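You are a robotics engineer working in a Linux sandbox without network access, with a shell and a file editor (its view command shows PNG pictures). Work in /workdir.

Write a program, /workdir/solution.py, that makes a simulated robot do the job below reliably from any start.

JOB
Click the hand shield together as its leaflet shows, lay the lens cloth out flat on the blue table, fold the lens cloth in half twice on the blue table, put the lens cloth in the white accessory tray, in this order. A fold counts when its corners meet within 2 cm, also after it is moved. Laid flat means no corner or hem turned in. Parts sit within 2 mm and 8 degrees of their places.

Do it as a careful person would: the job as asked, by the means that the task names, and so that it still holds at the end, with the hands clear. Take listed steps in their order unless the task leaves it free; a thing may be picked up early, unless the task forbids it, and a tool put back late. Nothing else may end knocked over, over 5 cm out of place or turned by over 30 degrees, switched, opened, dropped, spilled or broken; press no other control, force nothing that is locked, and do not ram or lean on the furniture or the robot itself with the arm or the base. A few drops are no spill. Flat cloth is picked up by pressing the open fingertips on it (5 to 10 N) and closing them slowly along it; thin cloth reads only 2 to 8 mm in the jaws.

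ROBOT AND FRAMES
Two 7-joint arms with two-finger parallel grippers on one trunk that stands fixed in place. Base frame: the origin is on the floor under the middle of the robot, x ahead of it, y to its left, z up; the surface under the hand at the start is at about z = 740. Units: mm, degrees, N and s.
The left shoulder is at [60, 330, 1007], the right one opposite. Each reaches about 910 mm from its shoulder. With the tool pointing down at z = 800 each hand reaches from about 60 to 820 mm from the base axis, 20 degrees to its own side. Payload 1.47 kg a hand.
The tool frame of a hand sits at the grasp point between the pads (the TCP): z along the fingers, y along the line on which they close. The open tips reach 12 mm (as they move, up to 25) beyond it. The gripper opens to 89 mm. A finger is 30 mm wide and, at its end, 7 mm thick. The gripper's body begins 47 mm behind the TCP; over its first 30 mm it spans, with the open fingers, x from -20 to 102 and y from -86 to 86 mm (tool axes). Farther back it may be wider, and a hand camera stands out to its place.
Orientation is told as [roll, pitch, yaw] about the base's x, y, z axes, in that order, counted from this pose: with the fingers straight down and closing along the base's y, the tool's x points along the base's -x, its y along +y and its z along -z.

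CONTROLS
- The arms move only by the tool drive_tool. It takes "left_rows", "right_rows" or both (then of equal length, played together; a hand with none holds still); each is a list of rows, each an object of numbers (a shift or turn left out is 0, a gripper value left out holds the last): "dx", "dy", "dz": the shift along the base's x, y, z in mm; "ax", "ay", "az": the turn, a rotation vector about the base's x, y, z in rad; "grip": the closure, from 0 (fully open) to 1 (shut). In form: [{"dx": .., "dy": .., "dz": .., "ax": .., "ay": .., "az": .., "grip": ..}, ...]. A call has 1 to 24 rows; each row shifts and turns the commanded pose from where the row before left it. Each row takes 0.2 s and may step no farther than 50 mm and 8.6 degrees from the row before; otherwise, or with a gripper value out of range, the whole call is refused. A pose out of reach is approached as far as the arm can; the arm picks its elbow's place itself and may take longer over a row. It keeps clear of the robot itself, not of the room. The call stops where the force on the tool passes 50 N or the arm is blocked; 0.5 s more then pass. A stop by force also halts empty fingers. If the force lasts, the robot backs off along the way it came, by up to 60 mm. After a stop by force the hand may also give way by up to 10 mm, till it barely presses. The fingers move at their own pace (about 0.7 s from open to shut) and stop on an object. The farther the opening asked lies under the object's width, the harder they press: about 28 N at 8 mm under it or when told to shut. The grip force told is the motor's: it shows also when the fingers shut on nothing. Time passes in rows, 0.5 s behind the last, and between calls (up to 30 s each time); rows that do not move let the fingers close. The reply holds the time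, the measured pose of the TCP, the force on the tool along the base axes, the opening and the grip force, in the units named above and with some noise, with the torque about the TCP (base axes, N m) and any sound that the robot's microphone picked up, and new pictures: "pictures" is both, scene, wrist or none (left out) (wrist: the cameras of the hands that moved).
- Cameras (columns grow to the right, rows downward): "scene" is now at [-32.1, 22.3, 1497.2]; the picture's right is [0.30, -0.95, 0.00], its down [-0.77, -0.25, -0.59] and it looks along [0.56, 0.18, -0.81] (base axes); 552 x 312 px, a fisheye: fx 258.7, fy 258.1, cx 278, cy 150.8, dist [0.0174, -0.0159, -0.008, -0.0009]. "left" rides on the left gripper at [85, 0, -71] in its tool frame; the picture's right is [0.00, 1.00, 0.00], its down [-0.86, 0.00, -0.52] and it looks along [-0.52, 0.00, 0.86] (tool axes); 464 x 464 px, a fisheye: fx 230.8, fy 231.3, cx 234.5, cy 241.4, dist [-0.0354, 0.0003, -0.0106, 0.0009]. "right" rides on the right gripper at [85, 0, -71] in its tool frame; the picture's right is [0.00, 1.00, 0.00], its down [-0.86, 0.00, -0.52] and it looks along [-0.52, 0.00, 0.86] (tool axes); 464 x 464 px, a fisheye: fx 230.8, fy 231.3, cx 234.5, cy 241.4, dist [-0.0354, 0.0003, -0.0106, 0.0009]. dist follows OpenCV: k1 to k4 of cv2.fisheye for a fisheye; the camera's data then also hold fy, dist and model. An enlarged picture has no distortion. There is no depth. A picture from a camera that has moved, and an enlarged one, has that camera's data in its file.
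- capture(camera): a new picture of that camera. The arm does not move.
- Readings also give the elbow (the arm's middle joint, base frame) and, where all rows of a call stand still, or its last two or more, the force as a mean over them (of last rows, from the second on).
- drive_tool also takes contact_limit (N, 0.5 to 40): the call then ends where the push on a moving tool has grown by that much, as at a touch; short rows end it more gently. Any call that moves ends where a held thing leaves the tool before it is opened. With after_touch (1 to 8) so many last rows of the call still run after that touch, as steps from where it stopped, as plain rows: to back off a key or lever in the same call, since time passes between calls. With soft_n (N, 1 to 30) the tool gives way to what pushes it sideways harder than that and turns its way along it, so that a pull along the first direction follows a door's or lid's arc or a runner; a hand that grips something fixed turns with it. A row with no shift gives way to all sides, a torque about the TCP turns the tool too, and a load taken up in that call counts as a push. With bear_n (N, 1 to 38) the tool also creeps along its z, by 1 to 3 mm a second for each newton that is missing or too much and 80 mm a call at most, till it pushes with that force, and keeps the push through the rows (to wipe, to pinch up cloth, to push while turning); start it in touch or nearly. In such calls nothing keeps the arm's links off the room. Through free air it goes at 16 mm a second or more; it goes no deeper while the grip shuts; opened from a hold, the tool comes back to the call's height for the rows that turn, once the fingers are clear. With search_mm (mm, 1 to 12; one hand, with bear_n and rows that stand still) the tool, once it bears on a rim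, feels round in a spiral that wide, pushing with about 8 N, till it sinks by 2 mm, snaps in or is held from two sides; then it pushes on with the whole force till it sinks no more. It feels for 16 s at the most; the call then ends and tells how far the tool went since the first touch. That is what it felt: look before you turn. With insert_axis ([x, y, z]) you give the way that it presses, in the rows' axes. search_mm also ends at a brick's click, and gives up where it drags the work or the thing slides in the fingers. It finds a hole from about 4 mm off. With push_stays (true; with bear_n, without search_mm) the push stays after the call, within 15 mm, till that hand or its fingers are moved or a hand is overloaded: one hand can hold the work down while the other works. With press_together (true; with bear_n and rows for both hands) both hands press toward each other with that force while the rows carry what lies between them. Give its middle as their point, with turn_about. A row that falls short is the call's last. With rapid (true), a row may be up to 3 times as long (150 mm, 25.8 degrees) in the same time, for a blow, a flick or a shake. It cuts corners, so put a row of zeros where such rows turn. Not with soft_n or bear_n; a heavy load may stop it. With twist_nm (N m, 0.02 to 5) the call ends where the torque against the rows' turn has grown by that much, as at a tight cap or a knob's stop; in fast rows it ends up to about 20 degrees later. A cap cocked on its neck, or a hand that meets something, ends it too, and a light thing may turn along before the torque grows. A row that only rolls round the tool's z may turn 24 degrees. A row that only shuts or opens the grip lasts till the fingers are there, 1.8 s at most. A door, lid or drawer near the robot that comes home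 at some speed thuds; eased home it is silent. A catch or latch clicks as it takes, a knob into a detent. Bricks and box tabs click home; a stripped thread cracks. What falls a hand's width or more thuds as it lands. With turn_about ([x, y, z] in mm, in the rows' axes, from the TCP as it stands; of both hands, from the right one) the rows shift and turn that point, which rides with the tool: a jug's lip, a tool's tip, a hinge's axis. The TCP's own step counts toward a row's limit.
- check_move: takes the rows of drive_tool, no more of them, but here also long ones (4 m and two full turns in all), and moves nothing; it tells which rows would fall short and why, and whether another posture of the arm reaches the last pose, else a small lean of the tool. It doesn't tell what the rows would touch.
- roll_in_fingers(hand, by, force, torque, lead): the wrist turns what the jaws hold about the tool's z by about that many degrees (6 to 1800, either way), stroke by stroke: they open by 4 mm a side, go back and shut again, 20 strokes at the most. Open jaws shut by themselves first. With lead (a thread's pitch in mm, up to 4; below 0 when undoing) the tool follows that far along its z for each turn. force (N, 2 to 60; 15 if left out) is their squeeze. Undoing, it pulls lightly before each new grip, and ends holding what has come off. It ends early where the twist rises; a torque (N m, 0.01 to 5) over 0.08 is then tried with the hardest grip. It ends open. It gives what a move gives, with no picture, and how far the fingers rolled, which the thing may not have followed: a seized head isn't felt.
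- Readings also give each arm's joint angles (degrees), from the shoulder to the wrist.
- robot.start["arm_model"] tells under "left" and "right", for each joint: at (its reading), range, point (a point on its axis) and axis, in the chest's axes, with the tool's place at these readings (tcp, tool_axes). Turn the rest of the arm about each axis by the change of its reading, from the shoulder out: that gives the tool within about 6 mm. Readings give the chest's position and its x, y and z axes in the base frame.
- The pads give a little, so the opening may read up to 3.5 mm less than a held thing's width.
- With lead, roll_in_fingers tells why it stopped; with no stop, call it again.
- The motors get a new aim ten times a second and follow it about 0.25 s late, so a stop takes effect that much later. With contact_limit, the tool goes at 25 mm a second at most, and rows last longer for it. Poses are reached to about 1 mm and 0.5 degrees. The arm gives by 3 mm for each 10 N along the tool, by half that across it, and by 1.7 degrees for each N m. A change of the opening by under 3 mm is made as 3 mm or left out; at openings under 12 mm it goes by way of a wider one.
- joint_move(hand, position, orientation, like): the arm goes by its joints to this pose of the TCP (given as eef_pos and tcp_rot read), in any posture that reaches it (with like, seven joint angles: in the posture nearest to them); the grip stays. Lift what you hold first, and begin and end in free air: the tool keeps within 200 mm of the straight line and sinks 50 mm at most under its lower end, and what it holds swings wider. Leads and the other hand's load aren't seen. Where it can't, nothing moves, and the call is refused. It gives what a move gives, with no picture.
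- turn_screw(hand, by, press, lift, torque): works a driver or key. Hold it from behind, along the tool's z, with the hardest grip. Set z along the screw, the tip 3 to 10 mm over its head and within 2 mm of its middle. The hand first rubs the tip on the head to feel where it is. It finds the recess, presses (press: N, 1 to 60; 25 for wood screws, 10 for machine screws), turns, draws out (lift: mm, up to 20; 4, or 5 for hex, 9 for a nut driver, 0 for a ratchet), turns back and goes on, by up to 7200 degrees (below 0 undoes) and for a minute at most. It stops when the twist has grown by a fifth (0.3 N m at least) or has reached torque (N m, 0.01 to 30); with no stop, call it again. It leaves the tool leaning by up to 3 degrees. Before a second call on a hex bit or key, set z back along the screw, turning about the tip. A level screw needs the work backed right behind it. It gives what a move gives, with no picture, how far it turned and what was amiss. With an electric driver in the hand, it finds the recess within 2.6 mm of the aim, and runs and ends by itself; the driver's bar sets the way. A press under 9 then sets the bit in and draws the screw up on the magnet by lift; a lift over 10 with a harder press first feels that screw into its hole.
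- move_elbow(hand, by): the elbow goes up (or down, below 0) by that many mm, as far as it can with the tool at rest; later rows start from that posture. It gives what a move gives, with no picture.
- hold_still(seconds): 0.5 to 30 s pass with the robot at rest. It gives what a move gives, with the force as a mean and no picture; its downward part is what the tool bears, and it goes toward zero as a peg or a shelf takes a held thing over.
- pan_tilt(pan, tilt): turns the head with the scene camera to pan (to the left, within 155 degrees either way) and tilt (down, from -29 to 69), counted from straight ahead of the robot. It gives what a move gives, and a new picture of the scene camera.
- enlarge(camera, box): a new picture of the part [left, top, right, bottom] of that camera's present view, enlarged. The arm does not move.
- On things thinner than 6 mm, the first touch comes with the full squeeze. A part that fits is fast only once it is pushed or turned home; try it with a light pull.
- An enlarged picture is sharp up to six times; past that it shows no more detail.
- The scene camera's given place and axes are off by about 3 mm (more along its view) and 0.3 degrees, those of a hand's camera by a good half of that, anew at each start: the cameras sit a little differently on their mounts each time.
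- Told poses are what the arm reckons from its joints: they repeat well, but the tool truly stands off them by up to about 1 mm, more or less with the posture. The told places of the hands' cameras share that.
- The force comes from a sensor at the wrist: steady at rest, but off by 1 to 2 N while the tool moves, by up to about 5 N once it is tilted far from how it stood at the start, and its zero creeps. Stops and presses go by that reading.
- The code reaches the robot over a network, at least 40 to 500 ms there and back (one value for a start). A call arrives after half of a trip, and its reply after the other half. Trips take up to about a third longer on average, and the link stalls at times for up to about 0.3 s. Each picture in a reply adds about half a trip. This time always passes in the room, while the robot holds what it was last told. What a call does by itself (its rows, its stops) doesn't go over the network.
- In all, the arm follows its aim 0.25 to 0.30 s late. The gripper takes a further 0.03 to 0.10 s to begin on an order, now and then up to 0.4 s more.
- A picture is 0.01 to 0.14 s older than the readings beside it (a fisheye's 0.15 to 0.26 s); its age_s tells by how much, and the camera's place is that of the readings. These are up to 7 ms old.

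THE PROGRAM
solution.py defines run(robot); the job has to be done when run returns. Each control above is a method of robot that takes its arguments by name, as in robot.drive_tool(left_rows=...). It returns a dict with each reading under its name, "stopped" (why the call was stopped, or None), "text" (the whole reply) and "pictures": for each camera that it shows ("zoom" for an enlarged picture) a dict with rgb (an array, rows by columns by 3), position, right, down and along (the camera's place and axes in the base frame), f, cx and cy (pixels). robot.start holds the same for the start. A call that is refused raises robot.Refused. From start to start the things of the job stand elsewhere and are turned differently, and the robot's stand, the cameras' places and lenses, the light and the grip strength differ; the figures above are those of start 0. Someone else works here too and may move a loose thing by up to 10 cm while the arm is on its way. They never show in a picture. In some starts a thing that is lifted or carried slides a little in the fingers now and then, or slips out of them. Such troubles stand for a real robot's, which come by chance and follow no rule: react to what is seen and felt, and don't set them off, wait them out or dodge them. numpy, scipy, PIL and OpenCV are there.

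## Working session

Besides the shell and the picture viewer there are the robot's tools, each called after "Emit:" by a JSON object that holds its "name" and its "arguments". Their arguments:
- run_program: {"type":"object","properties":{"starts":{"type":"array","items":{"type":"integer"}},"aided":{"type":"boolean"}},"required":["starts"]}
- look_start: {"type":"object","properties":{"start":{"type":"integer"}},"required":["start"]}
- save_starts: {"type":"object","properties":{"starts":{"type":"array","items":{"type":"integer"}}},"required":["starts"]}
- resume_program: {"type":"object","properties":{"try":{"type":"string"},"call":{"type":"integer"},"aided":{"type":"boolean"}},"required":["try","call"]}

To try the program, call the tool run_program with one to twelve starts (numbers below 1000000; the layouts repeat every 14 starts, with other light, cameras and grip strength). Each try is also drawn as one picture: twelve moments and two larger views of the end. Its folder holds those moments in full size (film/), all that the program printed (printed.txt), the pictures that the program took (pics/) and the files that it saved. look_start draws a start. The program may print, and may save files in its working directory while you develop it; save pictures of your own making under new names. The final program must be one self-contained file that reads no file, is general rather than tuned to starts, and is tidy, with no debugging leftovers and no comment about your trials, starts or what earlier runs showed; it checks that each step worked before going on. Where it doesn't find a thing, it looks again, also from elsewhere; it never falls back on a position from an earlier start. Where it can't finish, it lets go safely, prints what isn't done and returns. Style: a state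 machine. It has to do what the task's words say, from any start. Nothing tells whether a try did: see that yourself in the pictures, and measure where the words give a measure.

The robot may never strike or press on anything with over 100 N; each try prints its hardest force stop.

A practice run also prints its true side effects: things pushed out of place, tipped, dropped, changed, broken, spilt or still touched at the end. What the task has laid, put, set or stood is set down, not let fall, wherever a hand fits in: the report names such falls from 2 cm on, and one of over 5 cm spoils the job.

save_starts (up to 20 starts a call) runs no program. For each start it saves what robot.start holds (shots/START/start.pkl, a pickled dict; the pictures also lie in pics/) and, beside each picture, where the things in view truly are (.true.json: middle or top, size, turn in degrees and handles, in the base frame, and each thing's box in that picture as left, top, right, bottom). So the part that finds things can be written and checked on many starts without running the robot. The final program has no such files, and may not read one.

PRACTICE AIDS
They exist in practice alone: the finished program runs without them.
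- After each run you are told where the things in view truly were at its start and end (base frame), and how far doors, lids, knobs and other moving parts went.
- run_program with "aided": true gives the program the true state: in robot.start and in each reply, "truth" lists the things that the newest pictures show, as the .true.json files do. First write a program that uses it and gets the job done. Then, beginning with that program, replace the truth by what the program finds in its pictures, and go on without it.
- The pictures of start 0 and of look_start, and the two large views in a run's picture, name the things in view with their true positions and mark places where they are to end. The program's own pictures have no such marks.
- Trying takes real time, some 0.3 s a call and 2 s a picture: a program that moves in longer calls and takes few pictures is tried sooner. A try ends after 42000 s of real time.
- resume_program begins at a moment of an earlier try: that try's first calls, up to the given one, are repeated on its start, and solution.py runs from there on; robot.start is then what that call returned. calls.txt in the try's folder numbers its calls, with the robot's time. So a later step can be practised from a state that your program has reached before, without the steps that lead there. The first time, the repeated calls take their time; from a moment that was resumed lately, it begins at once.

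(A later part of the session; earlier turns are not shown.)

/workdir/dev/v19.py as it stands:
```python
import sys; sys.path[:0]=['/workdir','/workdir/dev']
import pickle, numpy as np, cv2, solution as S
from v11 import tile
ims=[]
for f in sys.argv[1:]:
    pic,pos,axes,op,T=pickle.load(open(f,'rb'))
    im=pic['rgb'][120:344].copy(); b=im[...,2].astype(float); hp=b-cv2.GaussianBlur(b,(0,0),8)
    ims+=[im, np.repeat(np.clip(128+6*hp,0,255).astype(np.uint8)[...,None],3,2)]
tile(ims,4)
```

View /workdir/pics/m.png

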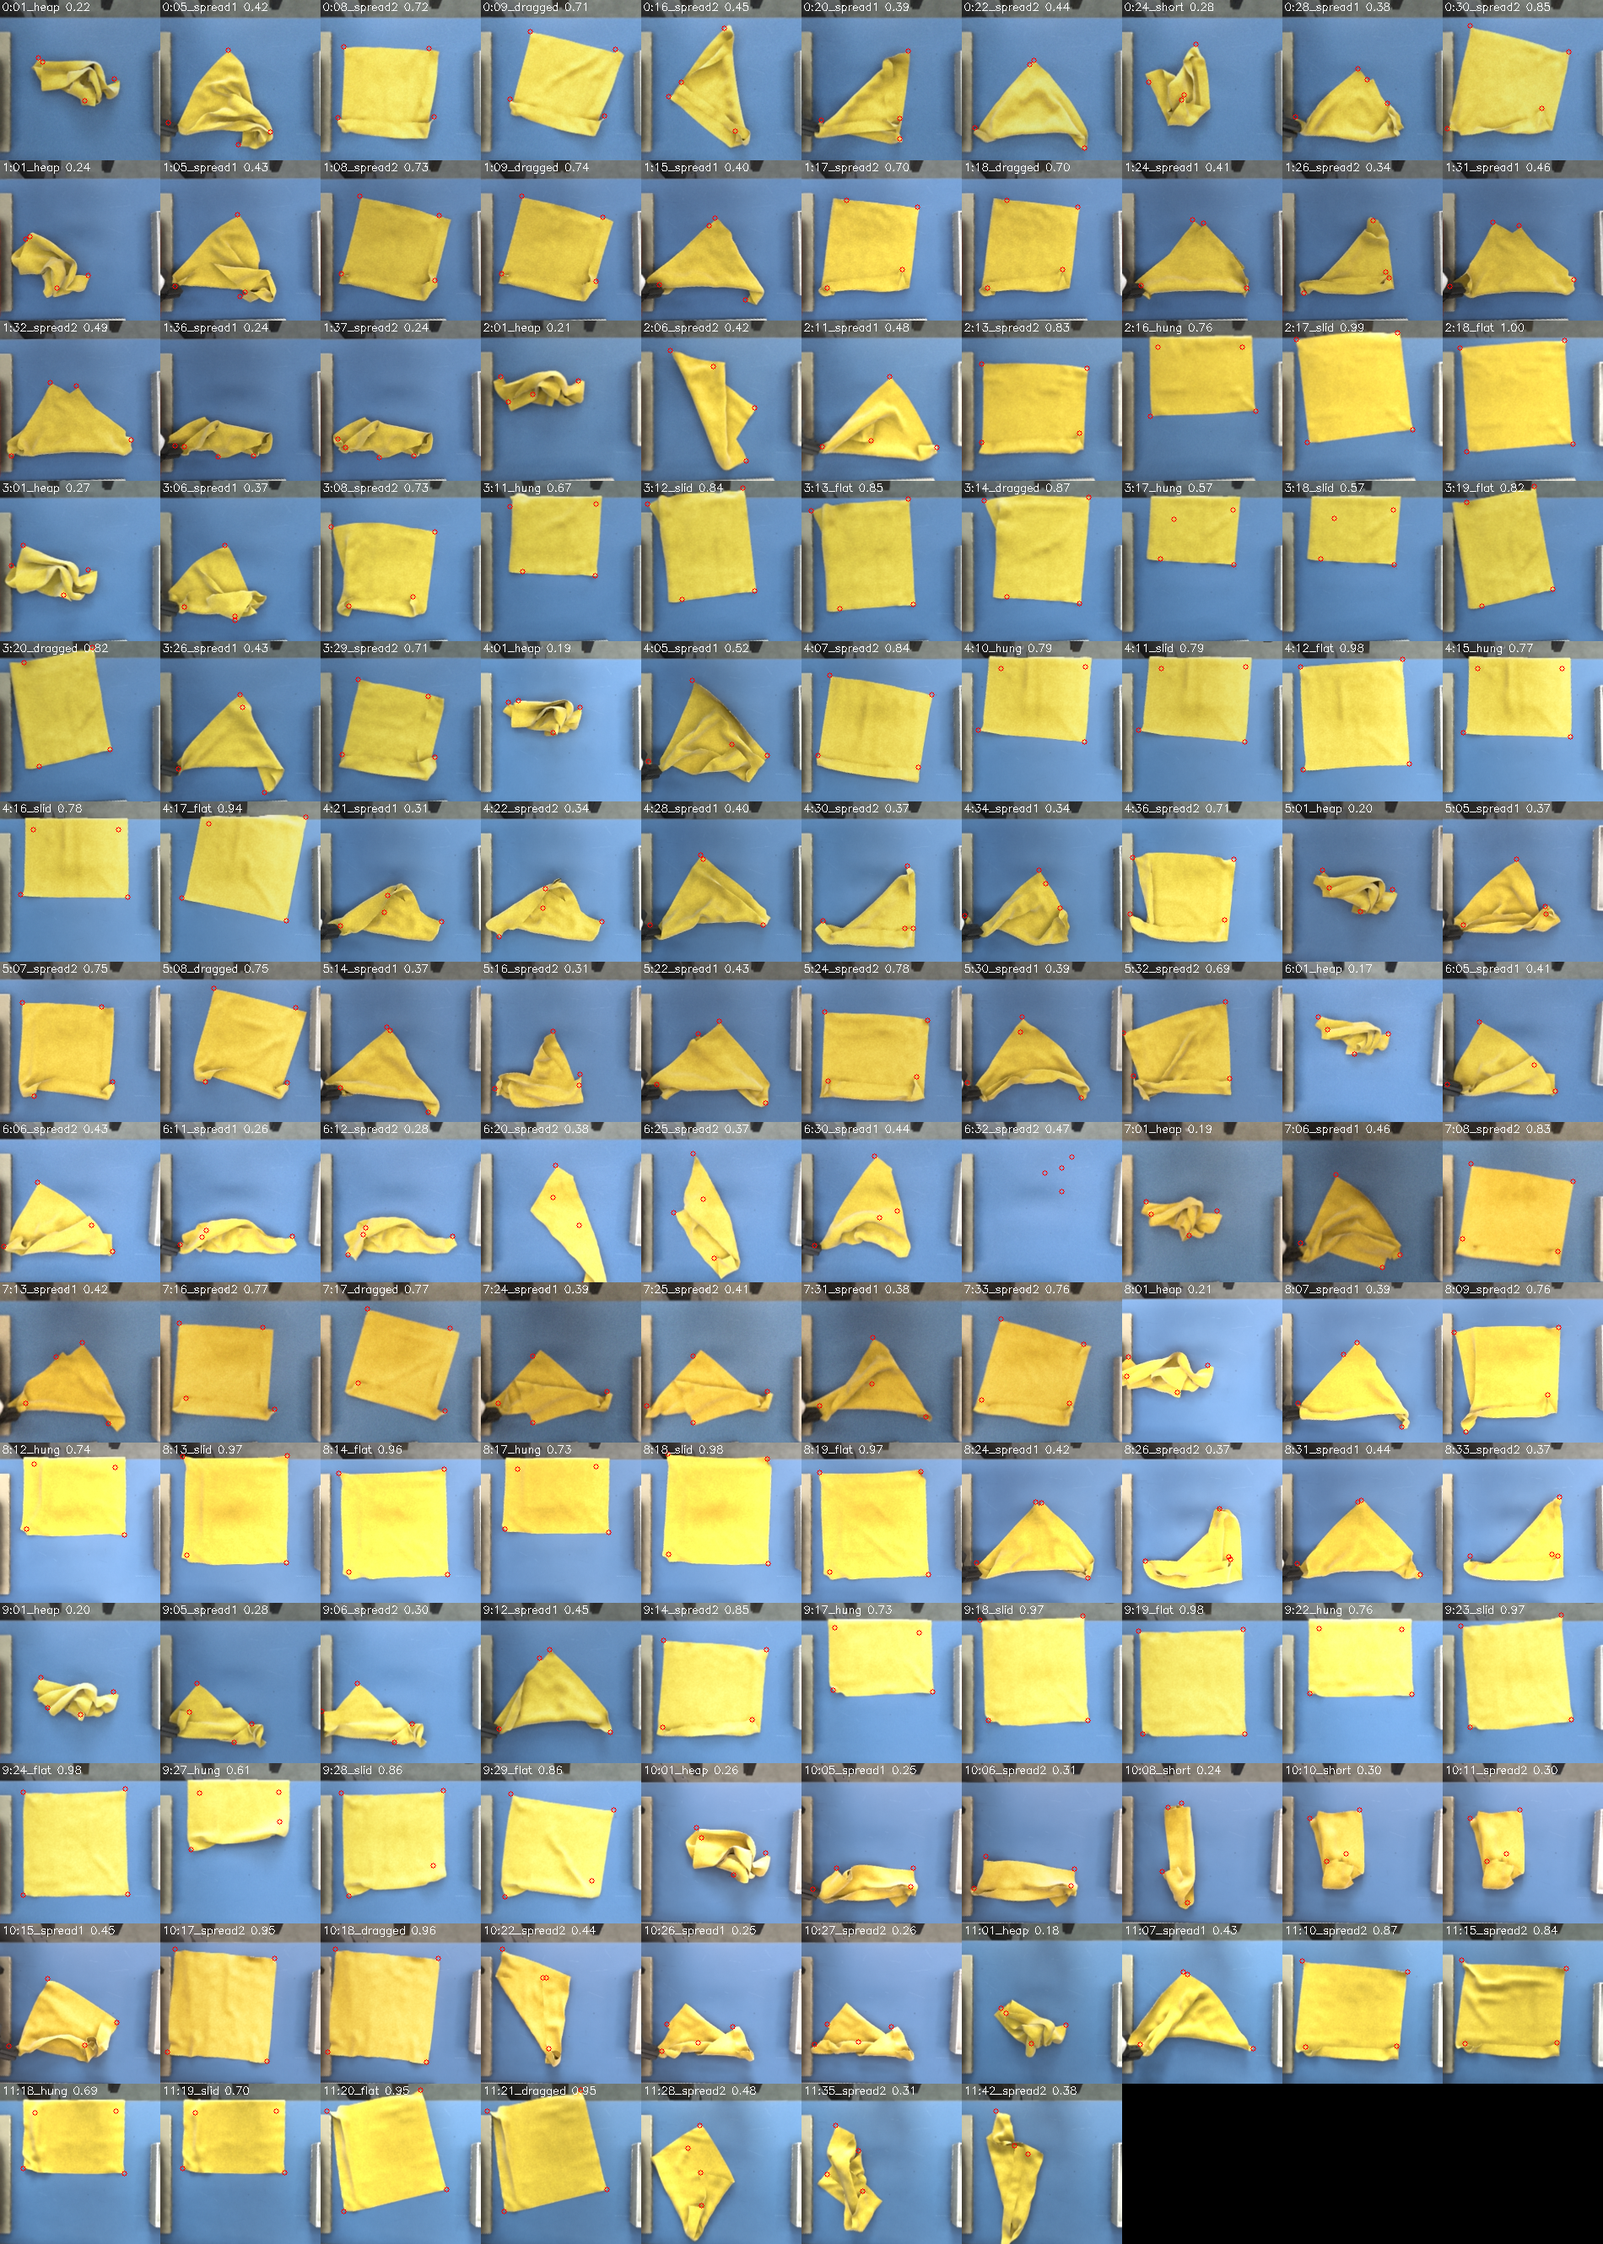

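```bash
cd /workdir; ls runs/033_start2/p_* runs/037_start2/p_* runs/036_start2/p_*; grep -v '^t[0-9]' runs/037_start2/log.txt | cut -c1-220; grep -v '^t[0-9]' runs/033_start2/log.txt | cut -c1-220; python3 dev/v19.py runs/033_start2/p_*bare* runs/033_start2/p_*again* runs/037_start2/p_*bare* runs/037_start2/p_*again*
```

```text
runs/033_start2/p_001_survey.pkl
runs/033_start2/p_002_survey.pkl
runs/033_start2/p_003_bare_lower_hem.pkl
runs/033_start2/p_004_bare_lower_hem.pkl
runs/033_start2/p_005_fold_again.pkl
runs/033_start2/p_006_fold_again.pkl
runs/033_start2/p_007_fold_again.pkl
runs/033_start2/p_008_survey.pkl
runs/033_start2/p_009_find.pkl
runs/033_start2/p_010_find.pkl
runs/033_start2/p_011_draw_into.pkl
runs/033_start2/p_012_find.pkl
runs/033_start2/p_013_run.pkl
runs/036_start2/p_001_survey.pkl
runs/036_start2/p_002_survey.pkl
runs/036_start2/p_003_bare_lower_hem.pkl
runs/037_start2/p_001_survey.pkl
runs/037_start2/p_002_survey.pkl
runs/037_start2/p_003_bare_lower_hem.pkl
runs/037_start2/p_004_bare_lower_hem.pkl
runs/037_start2/p_005_fold_again.pkl
runs/037_start2/p_006_fold_again.pkl
runs/037_start2/p_007_fold_again.pkl
runs/037_start2/p_008_survey.pkl
runs/037_start2/p_009_run.pkl
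eye [ 0.35512794  1.17297982 -3.15725749]
  pic 001_survey cloth [[291,334,6],[0,312,1],[21,18,1],[313,38,1]] top 7 open 1.00 pairs 291 292 | 294 296 all 415
rect [[18.0, 15.0], [-5.0, 309.0], [291.0, 332.0], [314.0, 38.0]] [5.6 1.6 2.8]
  peek hang cloth [[-32,362,27],[-37,370,41],[-38,74,39],[-20,70,30]] top 173 open 0.13 pairs 16 20 | 296 292 all 300
  peek swing cloth [[179,358,1],[193,358,3],[-24,156,0],[-30,146,-5]] top 33 open 0.45 pairs 14 12 | 296 297 all 307
  ct laid1 cloth [[273,190,1],[284,180,4],[-9,142,1],[-17,136,1]] top 26 open 0.45 pairs 15 10 | 295 294 all 304
  pic 002_survey cloth [[272,190,1],[283,180,4],[-8,142,1],[-17,138,1]] top 22 open 0.48 pairs 15 9 | 293 293 all 302
rect [[-4.0, 5.0], [-22.0, 146.0], [281.0, 185.0], [299.0, 44.0]] [8.6 5.1 6.5]
  pic 003_bare_lower_hem cloth [[272,190,1],[283,180,4],[-8,142,1],[-17,138,1]] top 24 open 0.48 pairs 15 9 | 293 293 all 302
  pic 004_bare_lower_hem cloth [[272,184,1],[282,174,4],[-5,138,1],[-14,132,1]] top 23 open 0.48 pairs 14 10 | 289 290 all 298
drag 20 hem moved 1.5155796085003554 bare 14.515579608500355
  pic 005_fold_again cloth [[272,184,1],[282,174,4],[-5,138,1],[-14,132,1]] top 23 open 0.48 pairs 14 10 | 289 290 all 298
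GRIP 8.7 6.7
  pic 006_fold_again cloth [[260,174,1],[266,166,4],[16,144,1],[5,136,1]] top 28 open 0.42 pairs 10 13 | 250 257 all 262
  pic 007_fold_again cloth [[260,174,1],[266,166,4],[15,144,1],[5,136,1]] top 28 open 0.42 pairs 10 12 | 251 257 all 262
  peek hang cloth [[4,22,2],[-42,150,22],[-42,160,37],[-61,2,-33]] top 174 open 0.12 pairs 137 173 | 18 76 all 173
  peek laid2 cloth [[-20,30,4],[57,164,3],[73,172,1],[-10,16,5]] top 41 open 0.31 pairs 154 176 | 18 17 all 176
  pic 008_survey cloth [[-20,30,4],[57,164,2],[72,174,1],[-10,16,6]] top 40 open 0.34 pairs 154 178 | 18 17 all 178
rect [[-5.0, -9.0], [0.0, 173.0], [205.0, 167.0], [199.0, -16.0]] [56.9 55.8 22.7]
  pic 009_run cloth [[-20,30,4],[57,164,2],[72,174,1],[-10,16,6]] top 40 open 0.34 pairs 154 178 | 18 17 all 178
eye [ 0.35222552  1.17456406 -3.17416455]
  pic 001_survey cloth [[291,334,6],[0,312,1],[21,18,1],[313,38,1]] top 7 open 1.00 pairs 291 292 | 294 296 all 415
rect [[18.0, 15.0], [-5.0, 309.0], [291.0, 332.0], [314.0, 38.0]] [4.7 1.6 3.1]
  peek hang1 cloth [[292,238,36],[283,244,37],[3,168,35],[10,166,26]] top 180 open 0.12 pairs 10 11 | 290 291 all 297
  ct laid1 cloth [[287,188,1],[274,194,3],[-12,134,1],[20,102,1]] top 27 open 0.47 pairs 14 45 | 292 280 all 303
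  pic 002_survey cloth [[286,188,1],[273,192,4],[-11,136,0],[21,102,1]] top 17 open 0.49 pairs 13 46 | 289 278 all 301
rect [[2.0, 2.0], [-20.0, 149.0], [280.0, 195.0], [303.0, 47.0]] [11.  10.1  6.9]
  pic 003_bare_lower_hem cloth [[286,188,1],[273,192,4],[-11,136,0],[21,102,1]] top 17 open 0.49 pairs 13 46 | 289 278 all 301
  pic 004_bare_lower_hem cloth [[282,186,1],[269,188,5],[-10,126,2],[23,98,1]] top 17 open 0.51 pairs 13 43 | 285 273 all 298
drag 20 hem moved -6.948636647366843 bare 6.051363352633157
  pic 005_fold_again cloth [[282,186,1],[268,188,5],[-10,126,2],[23,98,1]] top 17 open 0.51 pairs 14 43 | 284 273 all 298
GRIP 3.1 2.0
  pic 006_fold_again cloth [[263,184,1],[248,186,3],[7,134,6],[39,102,1]] top 29 open 0.44 pairs 15 45 | 246 238 all 260
  pic 007_fold_again cloth [[263,184,1],[248,186,3],[7,134,6],[39,102,1]] top 29 open 0.44 pairs 15 45 | 246 238 all 260
  peek hang2 cloth [[-16,170,24],[-15,172,40],[-34,160,32],[-18,160,25]] top 178 open 0.08 pairs 16 17 | 23 10 all 23
  peek laid2 cloth [[48,162,1],[64,170,1],[52,156,5],[46,158,1]] top 31 open 0.23 pairs 17 7 | 18 4 all 21
  pic 008_survey cloth [[49,162,2],[65,168,1],[52,156,5],[47,158,1]] top 25 open 0.24 pairs 17 6 | 18 4 all 20
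rect [[48.0, 13.0], [47.0, 167.0], [198.0, 168.0], [198.0, 13.0]] [12.   2.7  5.1]
  pic 009_find cloth [[49,162,2],[65,168,1],[52,156,5],[47,158,1]] top 25 open 0.24 pairs 17 6 | 18 4 all 20
    fit white tray [499.3 824.3 740. ] yaw 0.1 moved [ 0.31 -3.23  0.  ] [0.  0.  0.1] share 0.99
  pic 010_find cloth [[49,162,2],[65,168,1],[52,156,5],[47,158,1]] top 25 open 0.24 pairs 17 6 | 18 4 all 20
    fit white tray [449.5 834.4 740. ] yaw 0.2 moved [-0.52 -2.12  0.  ] [0.  0.  0.2] share 0.88
GRIP 2.8
  pic 011_draw_into cloth [[58,156,1],[75,162,1],[67,150,4],[57,152,1]] top 34 open 0.22 pairs 18 10 | 14 4 all 20
  peek drag cloth [[177,62,1],[172,78,1],[183,70,5],[181,60,2]] top 50 open 0.22 pairs 16 10 | 14 4 all 20
  peek drag cloth [[279,138,1],[263,146,1],[276,148,5],[282,138,2]] top 50 open 0.22 pairs 17 12 | 13 3 all 20
  peek drag cloth [[214,456,7],[200,446,5],[199,456,9],[214,460,8]] top 43 open 0.22 pairs 17 15 | 10 4 all 20
  pic 012_find cloth [[217,454,9],[204,444,5],[202,452,9],[218,458,10]] top 32 open 0.25 pairs 16 17 | 9 4 all 20
    fit white tray [450.  834.7 740. ] yaw 0.2 moved [-0.03 -1.82  0.  ] [0.  0.  0.2] share 1.00
  pic 013_run cloth [[217,454,9],[204,444,5],[202,452,9],[218,458,10]] top 32 open 0.25 pairs 16 17 | 9 4 all 20
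```

View /workdir/pics/m.png

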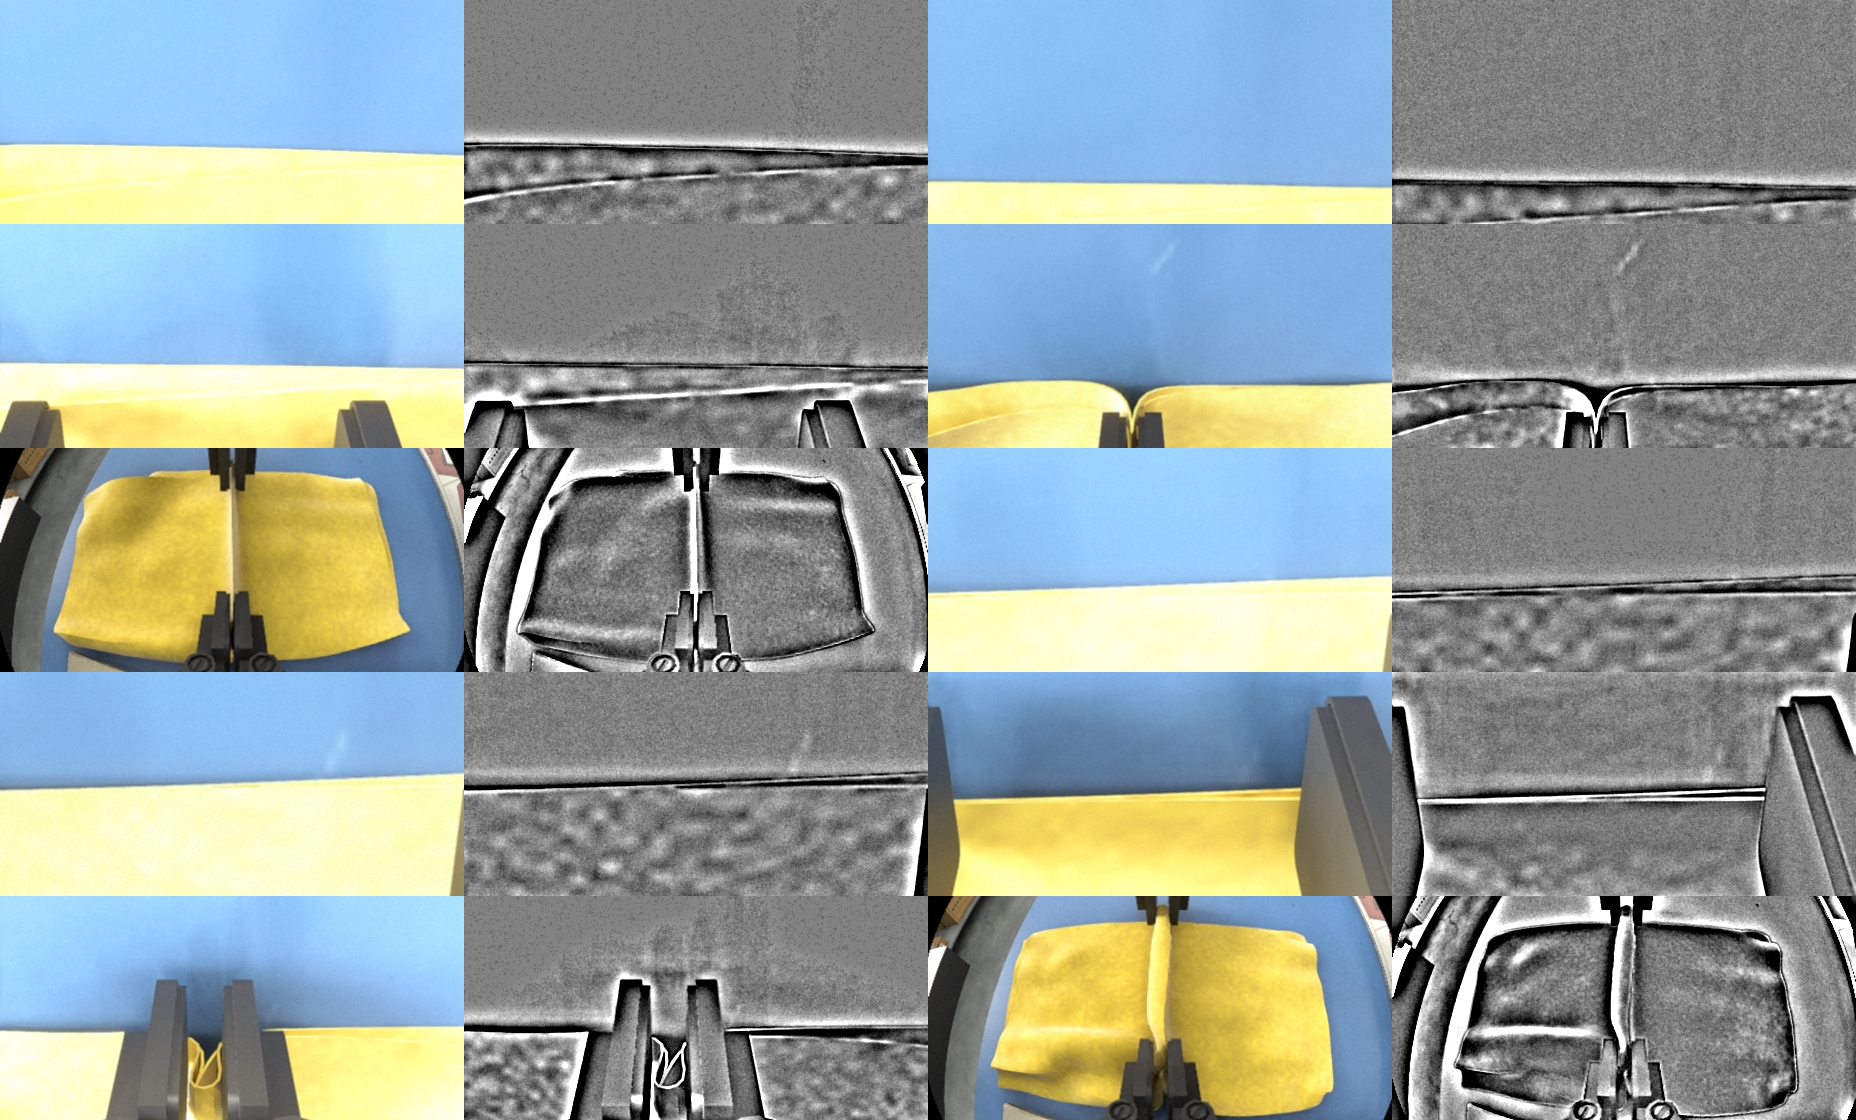

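```bash
cd /workdir/runs; for d in 013_start*; do echo "== $d $(grep -c 'left the tool' $d/log.txt)"; grep -E 'TROUBLE|stretched|left the tool' $d/log.txt | cut -c1-60 | tr '\n' ';' ; echo; done; grep -h 'left the tool' 0[23]*/log.txt | cut -c1-12 | tr '\n' ' '; grep -l 'left the tool' */log.txt | tr '\n' ' '
```

```text
== 013_start0 0
t54.2 r [378.2,484.2,766.0] [-1.2,58.2,-114.8] F[-1.2,0.8,0.;stretched 201 219 True;t152.0 r [354.8,513.1,855.5] [-2.0,62.5,-115.4] F[-0.7,0.9,-;t154.6 r [354.4,510.5,835.5] [-1.4,61.7,-114.9] F[-0.3,0.7,-;t155.6  right hand out of reach, approached as far as the ar;t157.1 r [354.5,510.7,834.5] [-1.9,61.3,-115.4] F[-0.8,0.8,-;t159.8 r [355.1,513.8,852.5] [-1.7,63.8,-115.2] F[-0.7,1.0,-;t162.4 r [354.6,509.2,831.1] [-2.0,62.4,-115.4] F[-0.7,0.8,-;t163.3  right hand out of reach, approached as far as the ar;t164.9 r [355.2,509.2,830.4] [-1.9,62.4,-115.3] F[-0.7,1.0,-;t167.5 r [355.9,513.2,851.5] [-1.9,62.4,-115.3] F[-0.8,0.9,-;t170.9 r [355.4,505.8,819.3] [-1.5,60.4,-115.0] F[-0.7,0.6,-;t171.8  right hand out of reach, approached as far as the ar;t173.4 r [355.4,506.5,818.4] [-1.5,60.4,-115.1] F[-0.7,0.9,-;TROUBLE pinch;stretched 177 201 True;
== 013_start1 0
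stretched 206 216 True;stretched 198 204 True;stretched 200 211 True;TROUBLE corner too near;TROUBLE corner too near;
== 013_start10 0
TROUBLE corner too near;TROUBLE short kite;stretched 175 214 True;TROUBLE no foothold;TROUBLE corner too near;
== 013_start11 0
stretched 196 225 True;TROUBLE pinch;TROUBLE pinch;TROUBLE pinch;TROUBLE pinch;
== 013_start2 1
TROUBLE no foothold;stretched 227 243 True;t243.6 l [476.2,490.4,779.9] [-0.1,-18.0,-92.1] F[0.5,0.4,0.;
== 013_start3 1
t51.3 r [361.7,442.3,778.7] [0.4,45.0,-89.9] F[0.3,-0.6,-0.7;stretched 175 192 True;t284.0 r [387.4,493.1,815.6] [15.9,66.1,-79.5] F[0.5,-0.7,-0;t289.8  right hand out of reach, approached as far as the ar;t295.4 r [374.8,485.2,765.4] [10.6,63.8,-83.1] F[0.2,-0.5,2.;stretched 207 218 True;
== 013_start4 0
stretched 229 237 True;TROUBLE corner too near;stretched 203 207 True;stretched 194 198 True;
== 013_start5 0
stretched 213 231 True;stretched 187 188 True;stretched 215 245 True;stretched 199 222 True;
== 013_start6 1
TROUBLE corner too near;TROUBLE corner too near;t164.3 r [405.6,476.7,779.4] [-0.2,58.0,-114.3] F[0.5,0.0,-1;t165.2  right hand out of reach, approached as far as the ar;t166.6 r [405.6,476.7,778.1] [-0.1,58.0,-114.2] F[0.5,-0.2,-;t171.7 r [408.4,476.6,782.1] [-0.5,58.2,-114.6] F[0.5,-0.5,-;t172.6 r [408.4,476.2,780.2] [-0.5,58.1,-114.5] F[0.4,-0.2,-;t174.0 r [408.4,475.9,779.7] [-0.5,58.1,-114.5] F[0.5,-0.1,-;t179.4 r [410.8,474.8,779.9] [0.4,58.0,-113.7] F[0.8,-0.1,-1;t180.3  right hand out of reach, approached as far as the ar;t181.7 r [410.6,474.7,779.0] [0.3,58.0,-113.8] F[0.3,0.0,-1.;TROUBLE pinch;TROUBLE no foothold;t262.5 r [426.4,463.4,766.5] [0.0,58.5,-114.2] F[-0.4,-1.0,3;t285.6 l [380.9,501.1,767.9] [-0.3,-12.1,-169.8] F[0.4,-0.8,;TROUBLE slipped;
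== 013_start7 1
stretched 198 230 True;t155.6 l [507.2,320.0,779.8] [-0.4,-11.9,178.1] F[-0.5,0.1,0;stretched 211 232 True;TROUBLE corner too near;stretched 217 226 True;
== 013_start8 1
t46.5 r [415.5,335.6,778.9] [0.1,25.1,-123.3] F[0.1,0.3,0.0];stretched 196 221 True;stretched 205 218 True;stretched 209 232 True;
== 013_start9 0
TROUBLE corner too near;stretched 210 219 True;
t210.4 l [50 t78.7 r [646 t79.6 r [647 t69.7 l [330 !! again sto t91.1 r [648 !! stopped i t42.4 r [691 !! again sto t34.1 r [650 !! stopped i t88.1 l [330 !! again sto t100.7 r [60 !! stopped i t194.1 r [64 !! stopped i t65.7 l [600 !! stopped i t66.1 l [330 !! stopped i t37.7 r [653 !! stopped i t59.0 r [611 !! stopped i t58.2 r [649 !! stopped i t86.8 r [546 !! stopped i t140.1 r [54 !! stopped i t401.4 r [43 !! stopped i t210.7 l [58 008_start13/log.txt 008_start7/log.txt 009_start4/log.txt 009_start5/log.txt 011_start3/log.txt 011_start4/log.txt 011_start6/log.txt 013_start2/log.txt 013_start3/log.txt 013_start6/log.txt 013_start7/log.txt 013_start8/log.txt 014_start2/log.txt 024_start16/log.txt 024_start25/log.txt 026_start46/log.txt 026_start49/log.txt 027_start46/log.txt 027_start49/log.txt 028_start46/log.txt 028_start49/log.txt 030_start56/log.txt 030_start67/log.txt 031_start67/log.txt 031_start68/log.txt 032_start68/log.txt 032_start81/log.txt 035_start2/log.txt 
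```

```bash
cd /workdir/runs; grep -B14 -m1 'TROUBLE' 013_start2/log.txt | cut -c1-250; echo; grep -h GRIP 013_start*/log.txt | awk '{print $2, $(NF-1)}' | sort -k1,1 -k2,2n | uniq -c | awk '{printf "%s:%s×%s ", substr($2,1,1), $3, $1}'
```

```text
t27.1 l [556.3,457.5,824.4] [0.0,-0.2,-179.8] F[-0.2,0.1,0.1] T[-0.01,-0.03,-0.02] w6.4/21.2 J[-21,19,7,117,-3,43,-11]  
t31.5 r [314.9,324.9,875.1] [0.1,34.9,-114.2] F[0.7,-0.6,0.6] T[0.03,0.1,0.07] w88.8/0.0 J[63,33,4,101,-17,10,17]  
t32.3  
   cloth tail [[301, 466, 713], [282, 359, 661], [405, 562, 741], [566, 484, 764]] 814.0 0.34
t33.6 l [581.4,495.7,866.9] [0.0,0.0,-179.7] F[-0.1,-0.4,0.0] T[0.06,-0.01,-0.01] w6.4/21.3 J[-23,20,6,107,-2,52,-15]  
t34.4  
   cloth tail [[325, 478, 741], [272, 369, 736], [452, 581, 741], [602, 515, 806]] 856.0 0.35
t35.8 l [605.8,533.5,909.1] [0.0,0.0,-179.8] F[0.2,-0.2,-0.3] T[0.03,0.01,-0.02] w6.4/20.8 J[-25,24,5,94,-2,61,-18]  
t36.6  
   cloth tail [[393, 496, 741], [357, 382, 761], [512, 611, 741], [638, 547, 852]] 898.0 0.32
tail [359.  385.5] 287
t38.1 r [374.7,406.1,863.8] [-0.1,27.8,-114.2] F[0.5,-0.4,0.1] T[0.03,0.07,0.03] w40.0/0.2 J[61,57,10,57,-13,37,7]  
t38.9  
   cloth Ar [[393, 496, 741], [357, 382, 761], [512, 611, 741], [638, 547, 852]] 898.0 0.32
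TROUBLE no foothold

l:0.0×7 l:0.4×2 l:0.6×1 l:0.7×1 l:1.4×2 l:1.5×2 l:1.6×7 l:1.9×9 l:2.0×17 l:2.1×11 l:2.2×2 l:2.3×5 l:2.4×5 l:2.5×9 l:2.8×1 l:2.9×5 l:3.2×2 l:3.6×1 l:3.9×1 l:4.0×2 l:4.5×1 l:6.4×1 l:6.8×1 l:7.3×1 l:10.1×1 r:0.0×19 r:0.4×1 r:1.2×1 r:1.5×5 r:1.6×2 r:1.7×3 r:1.9×3 r:2.0×12 r:2.1×6 r:2.2×2 r:2.3×1 r:2.4×2 r:2.5×5 r:2.6×1 r:2.8×1 r:2.9×1 r:3.1×1 r:3.2×1 r:8.3×1 
```

```bash
cd /workdir/runs; for d in 013_start*; do echo "== $d"; grep -v '^t[0-9]' $d/log.txt | grep -E 'GRIP|^D |^tail|cloth spread|TROUBLE|stretched|cloth hung|cloth flat' | sed -E 's/GRIP (l|r)[a-z]* .*-> ([0-9.]+) .*/\1=\2/; s/ *cloth (spread[12]|hung|flat) .* ([0-9.]+)$/[\1 \2]/; s/^D \[.*\] /D/; s/^tail \[.*\] /tail/; s/TROUBLE /!/; s/stretched [0-9]+ ([0-9]+).*/s\1/' | tr '\n' ' ' | sed 's/\(spread2 [0-9.]*\]\)/\1\n   /g'; echo; done
```

```text
== 013_start0
l=3.2 tail223 r=2.2 [spread1 0.42] D234 l=0.0 l=1.4 s219 [spread2 0.72]
    l=2.2 tail267 r=0.0 r=0.0 r=0.0 !pinch [spread2 0.45]
    l=1.4 tail212 r=2.5 [spread1 0.39] D283 l=2.2 [spread2 0.44]
    l=2.9 tail167 l=3.6 tail270 r=8.3 [spread1 0.38] D205 l=2.5 s201 [spread2 0.85]
    
== 013_start1
l=2.9 tail238 r=2.1 [spread1 0.43] D241 l=0.4 l=2.5 s216 [spread2 0.73]
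    l=2.5 tail253 r=2.1 [spread1 0.4] D229 l=2.1 s204 [spread2 0.7]
    l=2.5 tail242 r=1.5 [spread1 0.41] D216 l=2.5 s211 [spread2 0.34]
    l=10.1 tail265 r=2.9 [spread1 0.46] D184 !corner too near [spread2 0.49]
    l=3.2 tail235 r=2.5 [spread1 0.24] D89 !corner too near [spread2 0.24]
    
== 013_start10
l=2.1 tail235 r=3.1 [spread1 0.25] D53 !corner too near [spread2 0.31]
    l=4.0 tail179 l=4.0 tail171 !short kite [spread2 0.3]
    l=2.3 tail210 r=1.7 [spread1 0.45] D196 l=2.1 s214 [spread2 0.95]
    l=2.1 tail279 !no foothold [spread2 0.44]
    l=2.3 tail242 r=1.7 [spread1 0.25] D132 !corner too near [spread2 0.26]
    
== 013_start11
l=1.6 tail289 r=2.6 [spread1 0.43] D232 l=0.0 l=1.9 s225 [spread2 0.87]
    r=1.9 l=0.0 l=0.6 l=0.0 !pinch [spread2 0.84]
    r=1.9 l=1.9 [hung 0.69] [flat 0.95] l=1.9 tail224 r=0.0 r=0.0 r=0.0 !pinch [spread2 0.48]
    l=1.9 tail231 r=0.0 r=0.0 r=0.0 !pinch [spread2 0.31]
    l=1.9 tail265 r=0.0 r=0.0 r=0.0 !pinch [spread2 0.38]
    
== 013_start2
l=6.4 tail287 !no foothold [spread2 0.42]
    l=2.0 tail244 r=2.0 [spread1 0.48] D258 l=2.5 s243 [spread2 0.83]
    r=2.0 l=2.0 [hung 0.76] [flat 1.0] r=1.7 l=2.0 l=2.0 l=2.5 l=0.0 
== 013_start3
l=1.9 tail245 r=0.0 r=1.9 [spread1 0.37] D197 l=1.9 s192 [spread2 0.73]
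    r=1.5 l=1.5 [hung 0.67] [flat 0.85] r=2.2 l=1.9 [hung 0.57] [flat 0.82] l=0.0 l=0.4 l=1.5 tail270 r=0.0 r=1.5 [spread1 0.43] D249 l=0.7 l=1.9 s218 [spread2 0.71]
    
== 013_start4
l=2.4 tail242 r=1.6 [spread1 0.52] D243 l=1.6 s237 [spread2 0.84]
    r=2.0 l=1.6 [hung 0.79] [flat 0.98] r=2.4 l=2.0 [hung 0.77] [flat 0.94] l=2.0 tail242 r=1.6 [spread1 0.31] D189 !corner too near [spread2 0.34]
    l=1.6 tail251 r=2.0 [spread1 0.4] D216 l=2.4 s207 [spread2 0.37]
    l=2.4 tail253 r=2.8 [spread1 0.34] D209 l=2.4 s198 [spread2 0.71]
    
== 013_start5
l=4.5 tail252 r=2.0 [spread1 0.37] D225 l=2.0 s231 [spread2 0.75]
    l=2.0 tail276 r=0.0 r=2.5 [spread1 0.37] D196 l=2.8 s188 [spread2 0.31]
    l=7.3 tail246 r=2.5 [spread1 0.43] D228 l=2.5 s245 [spread2 0.78]
    l=2.5 tail254 r=2.0 [spread1 0.39] D210 l=2.0 s222 [spread2 0.69]
    
== 013_start6
l=3.9 tail234 r=3.2 [spread1 0.41] D179 !corner too near [spread2 0.43]
    l=2.1 tail263 r=2.1 [spread1 0.26] D74 !corner too near [spread2 0.28]
    l=1.6 tail252 r=0.0 r=0.0 r=0.0 !pinch [spread2 0.38]
    l=2.1 tail260 !no foothold [spread2 0.37]
    l=1.6 tail215 r=1.2 [spread1 0.44] D283 l=2.3 !slipped [spread2 0.47]
    
== 013_start7
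l=2.0 tail237 r=2.4 [spread1 0.46] D209 l=2.4 s230 [spread2 0.83]
    l=2.0 tail267 r=2.0 [spread1 0.42] D233 l=0.0 l=6.8 s232 [spread2 0.77]
    l=2.0 tail241 r=0.4 r=1.5 [spread1 0.39] D183 !corner too near [spread2 0.41]
    l=2.0 tail280 r=2.0 [spread1 0.38] D228 l=2.0 s226 [spread2 0.76]
    
== 013_start8
l=2.1 tail268 r=0.0 r=1.5 [spread1 0.39] D225 l=2.1 s221 [spread2 0.76]
    r=2.1 l=2.1 [hung 0.74] [flat 0.96] r=2.1 l=2.1 [hung 0.73] [flat 0.97] l=2.1 tail264 r=2.5 [spread1 0.42] D225 l=2.9 s218 [spread2 0.37]
    l=2.9 tail269 r=2.1 [spread1 0.44] D238 l=2.9 s232 [spread2 0.37]
    
== 013_start9
l=2.3 tail223 r=2.0 [spread1 0.28] D122 !corner too near [spread2 0.3]
    l=2.0 tail280 r=2.3 [spread1 0.45] D245 l=2.3 s219 [spread2 0.85]
    r=2.0 l=1.6 [hung 0.73] [flat 0.98] r=2.0 l=2.0 [hung 0.76] [flat 0.98] r=2.0 l=2.0 [hung 0.61] [flat 0.86] 
```

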